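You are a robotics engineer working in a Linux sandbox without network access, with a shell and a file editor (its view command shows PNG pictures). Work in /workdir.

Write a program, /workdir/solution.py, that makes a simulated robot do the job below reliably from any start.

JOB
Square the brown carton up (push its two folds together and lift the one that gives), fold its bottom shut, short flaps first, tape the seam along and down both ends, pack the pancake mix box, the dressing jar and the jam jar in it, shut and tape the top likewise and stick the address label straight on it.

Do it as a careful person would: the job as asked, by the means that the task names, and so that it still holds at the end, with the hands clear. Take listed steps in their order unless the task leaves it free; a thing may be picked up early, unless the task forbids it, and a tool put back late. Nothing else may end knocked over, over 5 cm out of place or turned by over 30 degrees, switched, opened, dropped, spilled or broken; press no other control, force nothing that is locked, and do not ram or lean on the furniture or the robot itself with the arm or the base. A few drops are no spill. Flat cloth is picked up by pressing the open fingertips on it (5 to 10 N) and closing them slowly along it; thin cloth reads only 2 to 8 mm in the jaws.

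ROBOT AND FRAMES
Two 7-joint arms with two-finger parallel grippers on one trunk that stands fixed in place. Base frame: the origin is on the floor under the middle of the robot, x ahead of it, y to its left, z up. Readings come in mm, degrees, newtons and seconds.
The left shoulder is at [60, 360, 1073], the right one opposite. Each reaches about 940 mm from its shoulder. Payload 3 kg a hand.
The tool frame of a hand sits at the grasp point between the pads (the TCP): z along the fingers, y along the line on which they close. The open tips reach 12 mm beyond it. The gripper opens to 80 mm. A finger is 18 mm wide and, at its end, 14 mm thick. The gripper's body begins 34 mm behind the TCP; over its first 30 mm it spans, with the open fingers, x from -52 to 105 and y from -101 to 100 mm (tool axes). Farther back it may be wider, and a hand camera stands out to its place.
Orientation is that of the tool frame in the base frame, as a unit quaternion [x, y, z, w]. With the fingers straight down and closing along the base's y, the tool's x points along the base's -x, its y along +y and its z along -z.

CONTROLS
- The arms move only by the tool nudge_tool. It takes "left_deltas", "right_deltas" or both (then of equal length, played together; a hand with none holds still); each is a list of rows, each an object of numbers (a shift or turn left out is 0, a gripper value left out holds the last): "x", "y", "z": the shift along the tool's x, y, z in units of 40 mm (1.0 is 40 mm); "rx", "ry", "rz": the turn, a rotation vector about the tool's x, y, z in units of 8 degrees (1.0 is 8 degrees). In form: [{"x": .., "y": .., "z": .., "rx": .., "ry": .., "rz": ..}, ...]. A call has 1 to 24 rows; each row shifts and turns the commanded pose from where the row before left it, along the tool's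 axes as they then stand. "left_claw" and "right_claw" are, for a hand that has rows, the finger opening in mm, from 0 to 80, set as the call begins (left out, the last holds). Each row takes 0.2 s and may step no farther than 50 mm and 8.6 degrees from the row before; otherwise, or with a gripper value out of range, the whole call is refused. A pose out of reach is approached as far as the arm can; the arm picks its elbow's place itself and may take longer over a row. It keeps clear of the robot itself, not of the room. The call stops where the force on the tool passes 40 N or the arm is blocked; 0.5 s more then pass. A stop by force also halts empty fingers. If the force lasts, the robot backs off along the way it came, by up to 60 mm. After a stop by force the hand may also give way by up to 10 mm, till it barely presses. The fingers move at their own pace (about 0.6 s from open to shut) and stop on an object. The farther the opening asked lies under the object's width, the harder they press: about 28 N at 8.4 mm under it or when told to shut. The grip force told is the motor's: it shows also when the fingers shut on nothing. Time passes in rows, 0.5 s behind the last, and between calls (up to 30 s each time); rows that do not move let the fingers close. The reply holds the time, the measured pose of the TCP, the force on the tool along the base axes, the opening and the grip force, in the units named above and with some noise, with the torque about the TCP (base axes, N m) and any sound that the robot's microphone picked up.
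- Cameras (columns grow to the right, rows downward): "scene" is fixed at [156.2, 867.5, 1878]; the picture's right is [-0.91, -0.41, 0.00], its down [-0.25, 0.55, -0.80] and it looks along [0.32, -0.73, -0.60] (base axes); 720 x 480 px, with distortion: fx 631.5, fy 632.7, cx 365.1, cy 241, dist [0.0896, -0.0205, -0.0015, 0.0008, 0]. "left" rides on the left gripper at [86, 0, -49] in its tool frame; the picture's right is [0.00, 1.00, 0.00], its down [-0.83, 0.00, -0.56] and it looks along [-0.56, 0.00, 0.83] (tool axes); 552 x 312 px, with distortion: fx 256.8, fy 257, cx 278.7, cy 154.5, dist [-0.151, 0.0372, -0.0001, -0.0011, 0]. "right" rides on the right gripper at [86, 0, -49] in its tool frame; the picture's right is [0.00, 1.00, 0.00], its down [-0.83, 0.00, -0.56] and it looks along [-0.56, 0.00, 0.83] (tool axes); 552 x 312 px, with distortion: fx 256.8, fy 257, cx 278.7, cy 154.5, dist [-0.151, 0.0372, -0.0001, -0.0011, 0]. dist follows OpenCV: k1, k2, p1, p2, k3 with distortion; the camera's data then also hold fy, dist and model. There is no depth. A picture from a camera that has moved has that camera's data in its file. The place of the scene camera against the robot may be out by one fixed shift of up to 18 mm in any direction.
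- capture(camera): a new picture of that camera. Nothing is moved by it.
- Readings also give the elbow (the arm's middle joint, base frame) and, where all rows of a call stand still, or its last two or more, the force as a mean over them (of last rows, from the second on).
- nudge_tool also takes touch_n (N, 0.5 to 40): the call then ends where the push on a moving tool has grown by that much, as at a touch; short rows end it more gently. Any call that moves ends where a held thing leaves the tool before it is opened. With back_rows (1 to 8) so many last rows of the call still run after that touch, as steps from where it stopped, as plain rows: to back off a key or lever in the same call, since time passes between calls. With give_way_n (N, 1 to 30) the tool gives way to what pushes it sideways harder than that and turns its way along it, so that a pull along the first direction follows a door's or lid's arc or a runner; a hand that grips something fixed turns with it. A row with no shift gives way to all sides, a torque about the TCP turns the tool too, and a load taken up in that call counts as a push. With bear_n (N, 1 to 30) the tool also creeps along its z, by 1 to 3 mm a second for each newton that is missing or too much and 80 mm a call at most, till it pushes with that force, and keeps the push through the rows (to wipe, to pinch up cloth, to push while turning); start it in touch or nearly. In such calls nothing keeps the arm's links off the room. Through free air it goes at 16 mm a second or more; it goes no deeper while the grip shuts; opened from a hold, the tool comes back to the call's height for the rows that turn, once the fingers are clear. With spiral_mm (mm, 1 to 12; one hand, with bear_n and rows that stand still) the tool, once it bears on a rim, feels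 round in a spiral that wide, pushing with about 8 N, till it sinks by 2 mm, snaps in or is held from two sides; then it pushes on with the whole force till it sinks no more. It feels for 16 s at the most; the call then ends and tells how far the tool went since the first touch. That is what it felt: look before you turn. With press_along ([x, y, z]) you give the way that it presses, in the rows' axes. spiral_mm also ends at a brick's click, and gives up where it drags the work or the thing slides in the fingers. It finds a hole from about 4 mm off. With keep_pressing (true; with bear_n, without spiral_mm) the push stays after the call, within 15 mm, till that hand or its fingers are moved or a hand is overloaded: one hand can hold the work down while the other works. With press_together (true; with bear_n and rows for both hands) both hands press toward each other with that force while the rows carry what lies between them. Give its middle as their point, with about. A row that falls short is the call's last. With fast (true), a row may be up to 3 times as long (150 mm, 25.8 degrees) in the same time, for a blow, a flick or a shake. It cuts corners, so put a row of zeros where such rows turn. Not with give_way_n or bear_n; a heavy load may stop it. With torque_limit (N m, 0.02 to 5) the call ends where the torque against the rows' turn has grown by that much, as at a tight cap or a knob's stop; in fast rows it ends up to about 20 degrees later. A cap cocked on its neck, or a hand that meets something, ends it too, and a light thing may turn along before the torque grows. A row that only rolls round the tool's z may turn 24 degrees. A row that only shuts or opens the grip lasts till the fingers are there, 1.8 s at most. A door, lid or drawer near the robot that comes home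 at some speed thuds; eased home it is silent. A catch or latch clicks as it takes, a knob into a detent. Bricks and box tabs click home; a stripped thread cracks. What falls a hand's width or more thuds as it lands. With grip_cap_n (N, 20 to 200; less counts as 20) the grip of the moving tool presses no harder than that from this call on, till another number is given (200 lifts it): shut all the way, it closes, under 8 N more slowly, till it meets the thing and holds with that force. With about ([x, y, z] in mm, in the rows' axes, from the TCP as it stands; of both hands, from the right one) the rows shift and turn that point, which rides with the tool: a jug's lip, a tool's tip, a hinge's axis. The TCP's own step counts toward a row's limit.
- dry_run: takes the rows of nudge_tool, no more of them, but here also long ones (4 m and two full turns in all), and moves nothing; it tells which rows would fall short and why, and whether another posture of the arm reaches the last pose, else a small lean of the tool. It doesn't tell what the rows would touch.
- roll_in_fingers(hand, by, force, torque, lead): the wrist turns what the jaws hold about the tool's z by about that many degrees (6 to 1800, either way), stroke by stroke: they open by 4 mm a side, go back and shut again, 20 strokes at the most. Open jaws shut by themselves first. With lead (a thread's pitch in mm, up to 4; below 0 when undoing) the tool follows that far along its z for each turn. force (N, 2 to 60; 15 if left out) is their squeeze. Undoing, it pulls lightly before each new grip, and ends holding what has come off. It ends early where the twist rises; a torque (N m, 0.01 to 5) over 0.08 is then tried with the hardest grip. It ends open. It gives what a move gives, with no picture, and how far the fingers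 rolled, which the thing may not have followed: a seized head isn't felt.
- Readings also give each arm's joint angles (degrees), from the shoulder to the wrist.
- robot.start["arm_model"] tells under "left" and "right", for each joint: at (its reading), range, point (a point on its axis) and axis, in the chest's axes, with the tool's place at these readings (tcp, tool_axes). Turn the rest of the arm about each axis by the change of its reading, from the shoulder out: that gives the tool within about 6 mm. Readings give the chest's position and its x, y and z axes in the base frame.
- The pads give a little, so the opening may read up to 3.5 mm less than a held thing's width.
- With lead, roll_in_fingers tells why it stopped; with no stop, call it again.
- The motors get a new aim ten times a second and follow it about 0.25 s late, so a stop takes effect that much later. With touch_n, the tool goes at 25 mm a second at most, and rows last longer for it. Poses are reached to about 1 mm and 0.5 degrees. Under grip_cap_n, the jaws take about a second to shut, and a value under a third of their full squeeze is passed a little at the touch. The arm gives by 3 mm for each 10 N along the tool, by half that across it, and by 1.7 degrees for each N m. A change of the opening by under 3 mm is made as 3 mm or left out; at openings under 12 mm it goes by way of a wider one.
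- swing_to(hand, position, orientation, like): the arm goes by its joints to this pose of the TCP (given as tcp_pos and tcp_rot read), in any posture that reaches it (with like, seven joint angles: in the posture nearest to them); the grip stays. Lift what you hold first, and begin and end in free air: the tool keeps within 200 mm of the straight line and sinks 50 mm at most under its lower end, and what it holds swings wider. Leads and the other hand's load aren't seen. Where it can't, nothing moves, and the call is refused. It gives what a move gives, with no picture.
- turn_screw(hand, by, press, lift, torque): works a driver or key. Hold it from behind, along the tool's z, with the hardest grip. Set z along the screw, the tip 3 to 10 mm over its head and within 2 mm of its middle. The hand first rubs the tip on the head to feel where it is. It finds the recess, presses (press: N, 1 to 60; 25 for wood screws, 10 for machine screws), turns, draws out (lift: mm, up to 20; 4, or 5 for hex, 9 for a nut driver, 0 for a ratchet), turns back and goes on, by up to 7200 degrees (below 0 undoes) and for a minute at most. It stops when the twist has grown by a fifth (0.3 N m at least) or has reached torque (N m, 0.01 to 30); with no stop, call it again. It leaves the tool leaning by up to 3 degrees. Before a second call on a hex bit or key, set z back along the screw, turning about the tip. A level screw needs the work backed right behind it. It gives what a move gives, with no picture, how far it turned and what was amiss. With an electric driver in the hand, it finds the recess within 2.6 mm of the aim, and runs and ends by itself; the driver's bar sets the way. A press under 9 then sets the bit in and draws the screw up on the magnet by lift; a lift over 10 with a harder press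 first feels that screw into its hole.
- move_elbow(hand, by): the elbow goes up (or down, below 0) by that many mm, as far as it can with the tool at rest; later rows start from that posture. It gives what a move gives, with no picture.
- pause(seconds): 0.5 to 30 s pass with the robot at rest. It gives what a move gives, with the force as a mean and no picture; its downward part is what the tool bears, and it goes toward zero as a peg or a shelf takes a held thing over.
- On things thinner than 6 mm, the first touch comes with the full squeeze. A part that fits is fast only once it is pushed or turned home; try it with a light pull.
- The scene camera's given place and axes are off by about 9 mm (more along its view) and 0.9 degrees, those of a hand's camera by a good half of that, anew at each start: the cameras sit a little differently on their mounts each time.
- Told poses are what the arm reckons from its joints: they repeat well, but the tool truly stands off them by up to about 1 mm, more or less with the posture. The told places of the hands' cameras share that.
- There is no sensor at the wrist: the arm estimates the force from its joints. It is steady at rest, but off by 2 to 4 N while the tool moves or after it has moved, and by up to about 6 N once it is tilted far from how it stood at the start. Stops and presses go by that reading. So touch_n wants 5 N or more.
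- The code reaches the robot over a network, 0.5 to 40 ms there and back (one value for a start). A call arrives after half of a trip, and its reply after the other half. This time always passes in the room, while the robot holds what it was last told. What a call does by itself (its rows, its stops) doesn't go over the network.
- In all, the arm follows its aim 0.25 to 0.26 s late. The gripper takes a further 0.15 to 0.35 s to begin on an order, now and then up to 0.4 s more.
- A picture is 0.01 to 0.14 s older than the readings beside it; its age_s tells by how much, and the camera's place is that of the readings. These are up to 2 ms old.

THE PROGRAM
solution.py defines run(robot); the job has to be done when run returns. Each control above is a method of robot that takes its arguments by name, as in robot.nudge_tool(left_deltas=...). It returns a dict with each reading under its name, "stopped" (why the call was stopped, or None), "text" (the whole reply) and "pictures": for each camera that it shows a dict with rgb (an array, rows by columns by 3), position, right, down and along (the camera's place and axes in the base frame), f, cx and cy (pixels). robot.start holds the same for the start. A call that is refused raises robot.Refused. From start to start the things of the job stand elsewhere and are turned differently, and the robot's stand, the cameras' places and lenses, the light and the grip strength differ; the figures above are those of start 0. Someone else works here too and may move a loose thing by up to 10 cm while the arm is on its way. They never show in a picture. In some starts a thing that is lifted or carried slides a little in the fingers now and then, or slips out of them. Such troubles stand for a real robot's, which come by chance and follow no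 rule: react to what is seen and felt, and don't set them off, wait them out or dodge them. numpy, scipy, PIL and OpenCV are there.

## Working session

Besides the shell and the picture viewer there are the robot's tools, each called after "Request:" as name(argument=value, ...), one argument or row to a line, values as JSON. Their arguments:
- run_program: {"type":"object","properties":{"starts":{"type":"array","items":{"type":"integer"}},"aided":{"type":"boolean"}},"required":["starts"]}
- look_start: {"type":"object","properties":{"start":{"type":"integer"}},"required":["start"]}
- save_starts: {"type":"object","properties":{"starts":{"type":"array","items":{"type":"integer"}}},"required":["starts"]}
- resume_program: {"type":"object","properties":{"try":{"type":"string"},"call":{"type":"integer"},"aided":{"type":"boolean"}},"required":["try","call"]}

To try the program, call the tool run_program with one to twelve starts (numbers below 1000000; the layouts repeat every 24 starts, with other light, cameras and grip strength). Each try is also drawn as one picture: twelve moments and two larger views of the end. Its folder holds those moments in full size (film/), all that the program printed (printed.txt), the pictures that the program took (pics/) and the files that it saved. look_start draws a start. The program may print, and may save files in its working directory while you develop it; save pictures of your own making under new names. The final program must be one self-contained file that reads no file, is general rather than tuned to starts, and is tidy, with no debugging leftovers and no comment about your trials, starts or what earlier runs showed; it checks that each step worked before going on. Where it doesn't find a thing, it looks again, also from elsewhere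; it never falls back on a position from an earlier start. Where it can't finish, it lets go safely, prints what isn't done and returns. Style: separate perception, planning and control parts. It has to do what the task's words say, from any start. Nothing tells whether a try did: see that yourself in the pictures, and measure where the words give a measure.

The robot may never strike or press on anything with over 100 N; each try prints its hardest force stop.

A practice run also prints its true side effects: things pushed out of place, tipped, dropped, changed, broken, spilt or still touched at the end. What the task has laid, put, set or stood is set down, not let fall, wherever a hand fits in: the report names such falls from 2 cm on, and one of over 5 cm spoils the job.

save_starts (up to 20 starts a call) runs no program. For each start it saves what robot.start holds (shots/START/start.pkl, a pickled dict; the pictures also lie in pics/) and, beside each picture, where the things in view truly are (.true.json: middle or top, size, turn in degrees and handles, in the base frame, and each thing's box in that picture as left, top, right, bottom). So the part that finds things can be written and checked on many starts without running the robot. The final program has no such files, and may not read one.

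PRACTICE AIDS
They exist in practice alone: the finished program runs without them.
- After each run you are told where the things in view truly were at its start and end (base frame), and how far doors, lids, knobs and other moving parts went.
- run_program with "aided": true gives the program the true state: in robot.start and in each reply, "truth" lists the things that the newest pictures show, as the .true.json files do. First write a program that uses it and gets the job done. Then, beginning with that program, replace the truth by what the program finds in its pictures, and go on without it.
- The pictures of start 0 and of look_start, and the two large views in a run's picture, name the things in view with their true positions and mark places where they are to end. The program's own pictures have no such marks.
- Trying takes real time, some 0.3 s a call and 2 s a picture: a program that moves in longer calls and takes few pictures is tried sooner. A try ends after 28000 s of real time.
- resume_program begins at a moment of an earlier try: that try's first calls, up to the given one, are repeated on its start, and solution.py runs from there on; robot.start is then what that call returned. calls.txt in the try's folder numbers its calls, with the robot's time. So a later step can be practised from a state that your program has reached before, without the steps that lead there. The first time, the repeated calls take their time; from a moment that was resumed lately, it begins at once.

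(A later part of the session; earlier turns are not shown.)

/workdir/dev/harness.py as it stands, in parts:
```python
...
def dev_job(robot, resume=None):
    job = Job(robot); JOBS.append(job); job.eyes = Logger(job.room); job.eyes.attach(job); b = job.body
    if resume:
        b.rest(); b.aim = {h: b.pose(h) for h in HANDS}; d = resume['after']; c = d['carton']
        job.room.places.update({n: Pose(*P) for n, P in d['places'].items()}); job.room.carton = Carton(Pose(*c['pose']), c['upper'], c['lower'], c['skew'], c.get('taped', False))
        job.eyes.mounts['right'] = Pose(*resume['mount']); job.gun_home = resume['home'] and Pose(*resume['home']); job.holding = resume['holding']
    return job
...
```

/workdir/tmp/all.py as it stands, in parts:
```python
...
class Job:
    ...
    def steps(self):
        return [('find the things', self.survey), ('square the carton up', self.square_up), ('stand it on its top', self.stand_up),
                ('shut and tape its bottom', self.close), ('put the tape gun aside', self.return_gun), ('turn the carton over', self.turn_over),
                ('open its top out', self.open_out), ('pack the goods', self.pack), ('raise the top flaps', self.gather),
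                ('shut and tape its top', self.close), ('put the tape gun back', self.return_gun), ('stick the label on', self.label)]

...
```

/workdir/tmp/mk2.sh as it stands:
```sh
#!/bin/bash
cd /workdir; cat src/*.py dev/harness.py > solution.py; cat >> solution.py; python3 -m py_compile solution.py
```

```bash
cd /workdir; cat tmp/tt.py; cat dev/top.py; cat dev/fake.py
```

```text
exec(open('/workdir/dev/fake.py').read().split("if __name__")[0])
exec(open('/workdir/dev/top.py').read())
ims=[]
for L in (4,6,13):
    r, job = make(L); r.moves=[]; job.survey()
    print(L, {n:(P.p[:2].round().tolist(), round(P.yaw)) for n,P in job.room.places.items()}, job.room.carton.floor().p, job.room.carton.floor().yaw, job.planner.site().p, job.planner.fold_goal().p)
    ims.append(top(job.room, lim=(250,1330,-720,380), s=0.58))
show(ims)
def top(room, extra=(), balls=None, lim=(480, 1120, -820, 200), s=0.62):
    W, H = int((lim[3] - lim[2]) * s), int((lim[1] - lim[0]) * s); im = np.full((H, W, 3), 255, np.uint8)
    px = lambda P: np.round(np.column_stack([(lim[3] - P[:, 1]) * s, (lim[1] - P[:, 0]) * s])).astype(np.int32)
    if balls is not None:
        for b in balls: cv2.circle(im, tuple(map(int, px(b[None])[0])), int(b[3] * s), (255, 235, 220), -1)
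    def draw(solids, col):
        for x in solids: cv2.polylines(im, [cv2.convexHull(px(x.corners()))], True, col, 1, cv2.LINE_AA)
    for n, P in room.places.items(): draw([x.placed(P) for x in SHAPES[n][:1 if n == TABLE else 9]], {GUN: (0, 0, 255), DRESSING: (0, 160, 0), JAM: (0, 0, 200), PANCAKE: (0, 180, 220)}.get(n, (0, 0, 0)))
    if room.carton: draw(room.carton.solids(), (40, 90, 150))
    for n, P in extra: draw([x.placed(P) for x in SHAPES[n]], (255, 100, 0))
    for y, col in ((-360, (200, 0, 200)), (360, (0, 200, 0))):
        for r in (790, 905): cv2.circle(im, tuple(map(int, px(np.array([[60, y]]))[0])), int(r * s), col, 1)
    return im
def show(ims, cols=3):
    ims = ims + [ims[0] * 0 + 255] * (-len(ims) % cols); cv2.imwrite('/workdir/tmp/m.png', np.vstack([np.hstack(ims[i:i + cols]) for i in range(0, len(ims), cols)]))
"""kinematic stand-in: python3 dev/fake.py layout [steps]"""
import os, sys, glob, pickle, json, time, traceback
exec(compile(''.join(open(f).read() for f in sorted(glob.glob('/workdir/src/*.py'))), '/workdir/tmp/all.py', 'exec'))
open('/workdir/tmp/all.py', 'w').write(''.join(open(f).read() for f in sorted(glob.glob('/workdir/src/*.py'))))
np.set_printoptions(precision=0, suppress=True, linewidth=200)
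class Fake:
    class Refused(Exception): pass
    def __init__(s, layout):
        s.start = d = pickle.load(open(f'/workdir/shots/{layout}/start.pkl', 'rb'))
        chest = Pose(d['chest position'], np.array(d['chest axes'], float).T)
        s.arms = {h: Arm(d['arm_model'][h], chest) for h in HANDS}
        s.q = {h: np.array([d[h + '_joint angles']], float) for h in HANDS}; s.w = {h: 80. for h in HANDS}
        s.cmd = {h: s.pose(h) for h in HANDS}; s.t = 0; s.calls = 0; s.reset(); s.start.update(s.reply())
    def reset(s): s.margin = {h: (99, 0) for h in HANDS}; s.gap = 999; s.room = {h: (999, '') for h in HANDS}; s.swings = 0
    def pose(s, h): p, R, *_ = s.arms[h].chain(s.q[h]); return Pose(p[0], R[0])
    def reply(s):
        r = dict(stopped=None, text='heard: snap rip rip rip rip', clock=s.t); s.calls += 1
        for h in HANDS:
            P = s.pose(h); v = to_rotvec(P.R); a = np.linalg.norm(v) + 1e-12
            r.update({h + '_tcp_pos': P.p, h + '_tcp_rot': [*(v / a * math.sin(a / 2)), math.cos(a / 2)], h + '_contact_force': [0, 0, 0], h + '_width': s.w[h], h + '_joint angles': s.q[h][0]})
        return r
    def watch(s):
        B = {h: s.arms[h].balls(s.q[h], s.job.mover.loads[h]) for h in HANDS}
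        (a, ra), (b, rb) = B['left'], B['right']
        D = np.linalg.norm(a[0][:, None] - b[0][None], axis=2) - ra[:, None] - rb[None]
        if D.min() < s.gap: s.gap = D.min(); s.where = [f.lineno for f in traceback.extract_stack() if f.filename.endswith('all.py')][:2], [int(i) for i in np.unravel_index(D.argmin(), D.shape)]
        for h in HANDS:
            m = np.minimum(s.q[h] - s.arms[h].limits[:, 0], s.arms[h].limits[:, 1] - s.q[h])[0]; s.margin[h] = min(s.margin[h], (round(m.min()), int(m.argmin()) + 1))
            n = 6 + len(HAND_BALLS)
            for name, P in s.job.room.places.items():
                s.room[h] = min(s.room[h], (round(float(clearance(B[h][0][0][:n], [x.placed(P) for x in SHAPES[name]], B[h][1][:n]))), name[:5]))
    def nudge_tool(s, **k):
        hs = [h for h in HANDS if h + '_deltas' in k]
        for h in hs: s.w[h] = k.get(h + '_claw', s.w[h]); s.w[h] += 9 * (s.w[h] == KNOB_WIDTH - 9)
        for i in range(len(k[hs[0] + '_deltas'])):
            for h in hs:
                r = k[h + '_deltas'][i]; g = lambda n: r.get(n, 0)
                s.cmd[h] = s.cmd[h] @ Pose(vec(g('x'), g('y'), g('z')) * 40, from_rotvec(np.radians(vec(g('rx'), g('ry'), g('rz')) * 8)))
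                for _ in range(3): s.q[h] = np.clip(s.arms[h].nearer(s.q[h], s.cmd[h])[0], s.arms[h].limits[:, 0] - [0, 0, 0, 6, 0, 0, 0], s.arms[h].limits[:, 1])
            s.t += 0.2
            if i % 2 == 0 or i == len(k[hs[0] + '_deltas']) - 1: s.watch()
        s.t += 0.6; return s.reply()
    def swing_to(s, hand, position, orientation, like):
        *ax, w = orientation; n = np.linalg.norm(ax) + 1e-12
        s.cmd[hand] = Pose(position, from_rotvec(np.array(ax) / n * 2 * math.atan2(n, w))); s.q[hand] = np.array([like]); s.t += 4; s.swings += 1; return s.reply()
    def dry_run(s, **k): return dict(text='')
    def pause(s, seconds): s.t += seconds; return s.reply()
    def capture(s, camera): return dict(s.reply(), pictures={camera: {}})
def truth(layout):
    T = {}
    for f in glob.glob(f'/workdir/shots/{layout}/pics/*true.json') + glob.glob(f'/workdir/runs/005_start{layout}/truth.json') + glob.glob(f'/workdir/dev/truth{layout}.json'):
        d = json.load(open(f))
        for t in d if isinstance(d, list) else d['things']: T[t['name']] = t
    for f in sorted(glob.glob(f'/workdir/runs/0[78]*_start{layout}/look00[12].pkl')):
        for k, t in pickle.load(open(f, 'rb'))['truth'].items():
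            if k == 'red tape gun': T.setdefault(k, t)
    return T
class FakeEyes:
    def __init__(s, room, layout): s.room, s.layout = room, layout
    def survey(s, views):
        S = pickle.load(open('/workdir/dev/surveys.pkl', 'rb')).get(s.layout); rs = np.random.RandomState(int(os.environ.get('SEED', 0))); j = lambda: rs.normal(0, 1, 3) * (1.5, 1.5, 0.4) * ('SEED' in os.environ)
        if S:
            s.room.places.update({n: shifted(Pose(*P), j()) for n, P in S['places'].items()}); c = S['carton']; s.room.carton = Carton(shifted(Pose(*c['pose']), j()), skew=c['skew']); return True
        T = truth(s.layout); P = s.room.places
        P.update({TABLE: Pose((792, -331, 740)), LEAFLET: Pose((971, -120, 740)), GUN: Pose.upright((917, -606, 740), 90)})
        L = T['address label']; P[FEEDER] = Pose.upright(vec(*L['centre'][:2], 740) + heading(L['yaw'] + 90) * 26, L['yaw'] + 90)
        for n, k in [(GUN, 'red tape gun'), (LEAFLET, LEAFLET)] + [(g, g) for g in GOODS]:
            if k in T: P[n] = Pose.upright((*T[k]['centre'][:2], 740), 0 if 'jar' in n else T[k]['yaw'] + 90 * (n == LEAFLET))
        t = T['brown carton inside']; s.room.carton = Carton.lying(Pose.upright(vec(*t['top'][:2], 740) + heading(t['yaw'] + 90) * 45, t['yaw'] + 90), 2)
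        return True
    def calibrate(s, views): s.n = len(views)
    def locate(s, name, view): return True
    def inspect(s, views, *a): return True
    def gun_seat(s, p): return np.zeros(2)
    def seek_label(s, p): return s.room.carton.lid()
def expect(condition, complaint):
    if not condition and any(w in complaint for w in ('reach', 'no way')): raise Trouble(complaint)
def lab(*a): pass
snap = st = chk = lab
def note(k, t): k == 'trouble' and print('  trouble', t)
def why(job, hand, path, handled=(), extra=NO_LOAD, q=None):
    arm = job.mover.arms[hand]; q = arm.postures(path[0]) if q is None else q
    if not len(q): print('   no posture at', path[0].p); return
    trail, margin = arm.follow(q, path)
    for i in np.argsort(-margin)[:3]:
        tr = trail[:, i]; m = np.minimum(tr - arm.limits[:, 0], arm.limits[:, 1] - tr); k, j = np.unravel_index(m.argmin(), m.shape)
        mid, rad = arm.balls(tr, extra); out = []
        things = {n: [x.placed(P) for x in SHAPES[n]] for n, P in job.room.places.items()}; things[CARTON] = job.room.carton.solids()
        for n, S in things.items():
            if n in handled: continue
            d = np.min([(x.distance(mid) - rad)[:, :len(rad) - len(extra) * x.support] for x in S if not x.support or len(S) == 1] or [np.full((1, 1), 999)], axis=0) if n != TABLE else (S[0].distance(mid) - rad)[:, :len(rad) - len(extra)]
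            a, b = np.unravel_index(d.argmin(), d.shape)
            if d.min() < 15: out.append('%s %.0f step %d ball %d' % (n, d.min(), a, b))
        print('   q', q[i], 'arm %.0f' % arm.room(tr[:, None], [], extra, job.mover.other_arm(hand))[0], 'margin %.0f j%d at %d/%d' % (margin[i], j + 1, k, len(tr)), out)
_reach = Mover.reach
def reach(self, hand, path, handled=(), claw=None, step=45, beside=None, later=()):
    try: return _reach(self, hand, path, handled, claw, step, beside, later)
    except Trouble:
        job = self.body.robot.job; ex = np.vstack([self.loads[hand], finger_balls(self.body.opening(hand))])
        if len(path) > 1 or '-v' in sys.argv:
            print('  no way', hand, self.body.aim[hand].p, '->', path[0].p, 'other gap', len(self.arms[hand].postures(path[0])) and self.arms[hand].room(self.arms[hand].postures(path[0])[None], [], ex, self.other_arm(hand)).max(initial=-999)); why(job, hand, list(path), handled, ex); why(job, hand, list(path)[:1] * 2, (), ex)
            if '-v' in sys.argv:
                R = Routes(self.arms[hand], self.body.joints(hand), self.body.aim[hand], self.room.solids(), ex, self.other_arm(hand)); print('  from', R.q)
                for hgt in (1040,):
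                    lifted, hover = (pose.at_height(max(hgt, pose.p[2])) for pose in (R.start, path[0]))
                    for cr in R.direct(lifted, hover): why(job, hand, [R.start] + cr + list(path), (), ex, R.q)
        raise
Mover.reach = reach
def make(layout):
    robot = Fake(layout); job = robot.job = Job(robot); job.eyes = FakeEyes(job.room, layout); job.planner.job = job; return robot, job
STEPS = 'survey square_up stand_up close return_gun turn_over open_out pack gather close return_gun label'.split()
_carry = Job.carry
def carry(job, name, plan):
    _carry(job, name, plan); job.body.robot.moves.append(name[0] + ('' if job.room.places[name].p[2] < 742 else '*'))
Job.carry = carry
_drag = Planner.gun_dragging
def drag(s, way):
    t = time.time(); path, pinched = _drag(s, way); lean = math.degrees(math.acos(-path[2].z[2]))
    s.job.body.robot.moves.append('G%s%d/%d(%.0f,%.0f,l%.0f,%.0fs)' % ('' if pinched else 'F', len(path) - 3, len(way), way[0].distance_to(way[-1]), wrap(way[-1].yaw - way[0].yaw), lean, time.time() - t)); return path, pinched
Planner.gun_dragging = drag
_take = Job.take
def take(job, hand, name, grasp, width, claw):
    _take(job, hand, name, grasp, width, claw); job.body.robot.w[hand] = width
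Job.take = take
def save(job, layout, k):
    r = job.body.robot; pk = lambda P: (P.p, P.R); c = job.room.carton
    pickle.dump((r.q, r.w, {h: pk(r.cmd[h]) for h in HANDS}, {n: pk(P) for n, P in job.room.places.items()}, c and (pk(c.pose), c.upper, c.lower, c.skew, c.taped), job.gun_home and pk(job.gun_home), job.holding), open(f'/workdir/tmp/st/{layout}_{k}.pkl', 'wb'))
def load(layout, k):
    r, job = make(layout); r.q, r.w, cmd, places, c, home, job.holding = pickle.load(open(f'/workdir/tmp/st/{layout}_{k}.pkl', 'rb'))
    r.cmd = {h: Pose(*cmd[h]) for h in HANDS}; job.body.aim = dict(r.cmd); job.body.reading.update(r.reply()); job.gun_home = home and Pose(*home); r.moves = []
    job.room.places.update({n: Pose(*P) for n, P in places.items()}); job.room.carton = c and Carton(Pose(*c[0]), *c[1:]); return r, job
def from_look(run, n, q=None, key='after'):
    d = pickle.load(open(glob.glob(f'/workdir/runs/{run}/look{n:03d}.pkl')[0], 'rb')); r, job = make(int(run.split('start')[1]) % 24); s = d[key]; c = s['carton']; r.moves = []
    job.room.places.update({n: Pose(*P) for n, P in s['places'].items()}); job.room.carton = Carton(Pose(*c['pose']), c['upper'], c['lower'], c['skew'])
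    job.gun_home = d['home'] and Pose(*d['home']); job.holding = d['holding']
    if 'q' in d: r.q, r.w = dict(d['q']), dict(d['w'])
    else:
        for h, P in (('left', PARKS['left']), ('right', Pose(*d['tool']))):
            Q = r.arms[h].postures(P); r.q[h] = Q[[np.abs(Q[:, [2, 4]]).sum(axis=1).argmin()]]
    r.q.update({h: np.array([v], float) for h, v in (q or {}).items()}); sync(r, job); return r, job
def sync(r, job): r.cmd = {h: r.pose(h) for h in HANDS}; job.body.aim = dict(r.cmd); job.body.reading.update(r.reply())
if __name__ == '__main__':
    quiet = '-q' in sys.argv
    for arg in [a for a in sys.argv[1:] if a[0] != '-']:
        layout, first, last = ([int(a) for a in arg.split(':')] + [0, 99])[:3] if ':' not in arg else ([int(a) for a in arg.split(':')] * 1 + [int(arg.split(':')[1])])[:3]
        robot, job = load(layout, first) if first else make(layout)
        for k, name in list(enumerate(STEPS))[first:last + 1]:
            save(job, layout, k); layout_ = layout
            robot.reset(); t = time.time(); robot.moves = getattr(robot, 'moves', [])
            try: getattr(job, name)()
            except Trouble as e:
                print('%d:%d' % (layout, k), name, 'TROUBLE', e, [(f.name, f.lineno) for f in traceback.extract_tb(e.__traceback__)[1:]]); break
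            bad = min(m[0] for m in robot.margin.values()) < 10 or robot.gap < -2 or min(r[0] for r in robot.room.values()) < -1
            if bad or not quiet: print('%d:%d' % (layout, k), '%-9s t%4.0f n%3d cpu%3.0f swings %d gap %3.0f' % (name, robot.t, robot.calls, time.time() - t, robot.swings, robot.gap), *robot.margin.values(), *robot.room.values(), robot.where if robot.gap < 5 else '')
        print(layout, 'end', round(robot.t), robot.calls, *robot.moves)
```

```bash
cd /workdir; python3 tmp/tt.py; ls -t tmp/*.png | head -3
```

```text
4 {'table': ([793.0, -168.0], 45), 'leaflet': ([809.0, 70.0], 46), 'label feeder': ([942.0, -438.0], 32), 'tape gun': ([1070.0, -286.0], 132), 'pancake mix box': ([408.0, -6.0], 123), 'dressing jar': ([501.0, -94.0], 42), 'jam jar': ([581.0, 86.0], 42)} [ 667. -200.  740.] 40.80591797995605 [ 658. -205.  740.] [ 692. -261.  740.]
6 {'table': ([795.0, -167.0], 45), 'leaflet': ([780.0, 72.0], 46), 'label feeder': ([922.0, -400.0], 62), 'tape gun': ([1031.0, -237.0], 131), 'pancake mix box': ([488.0, -88.0], -27), 'dressing jar': ([481.0, 51.0], 42), 'jam jar': ([587.0, 0.0], 42)} [ 648. -202.  740.] 47.24223350951464 [ 659. -204.  740.] [ 694. -260.  740.]
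13 {'table': ([796.0, -169.0], 45), 'leaflet': ([747.0, 78.0], 52), 'label feeder': ([921.0, -403.0], 34), 'tape gun': ([1047.0, -242.0], 123), 'pancake mix box': ([489.0, -70.0], 90), 'dressing jar': ([590.0, -11.0], 45), 'jam jar': ([498.0, 86.0], 45)} [ 657. -189.  740.] 52.27041096935373 [ 659. -204.  740.] [ 693. -260.  740.]
tmp/m.png
tmp/pl.png
tmp/b.png
```

View /workdir/tmp/m.png

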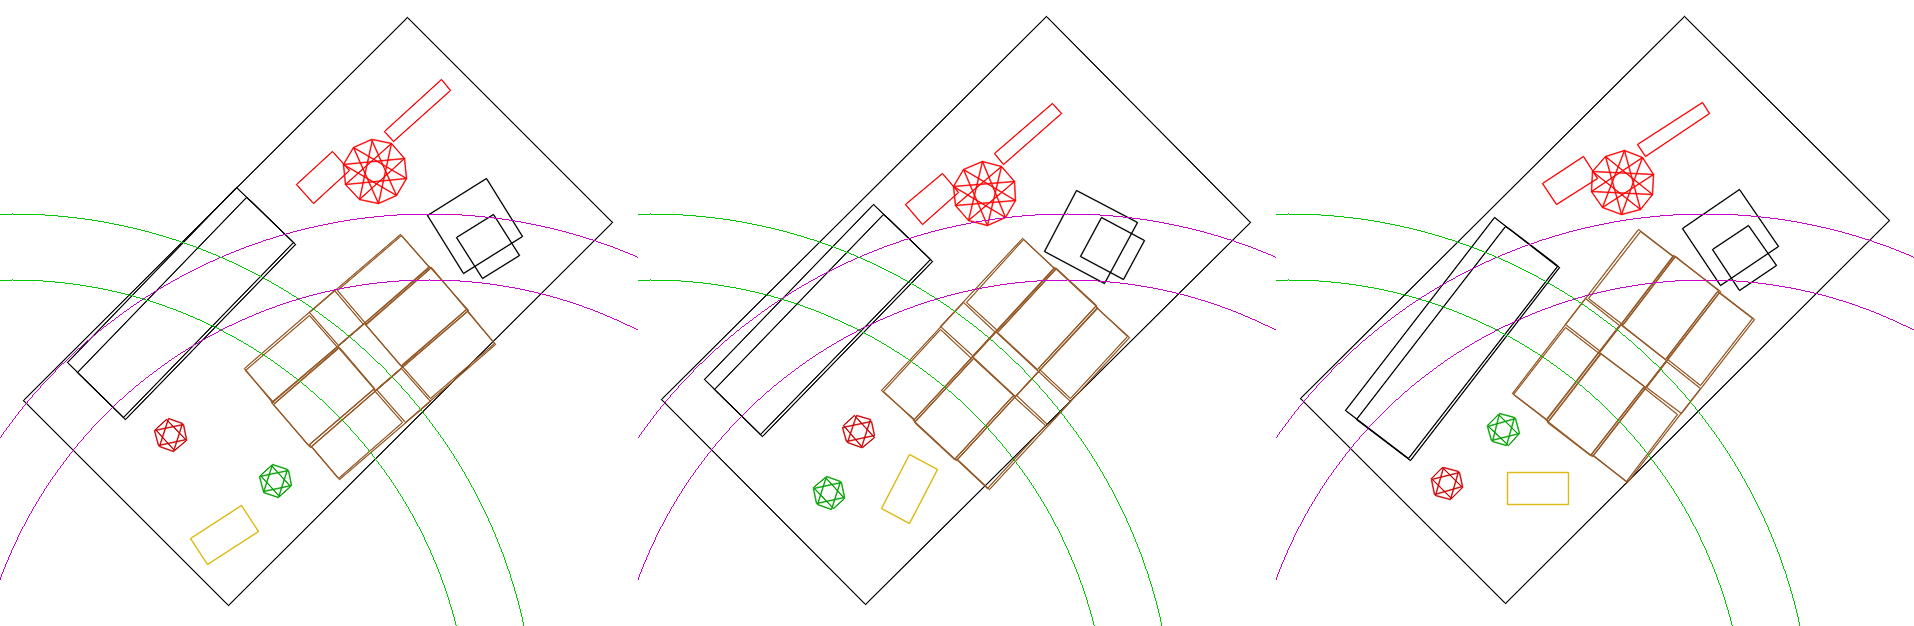

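```bash
cd /workdir; cp -r src tmp/snap/src085; tmp/mk2.sh <<'E'
def run(robot):
    job = dev_job(robot); steps(job)
E
```

```text
(no output)
```

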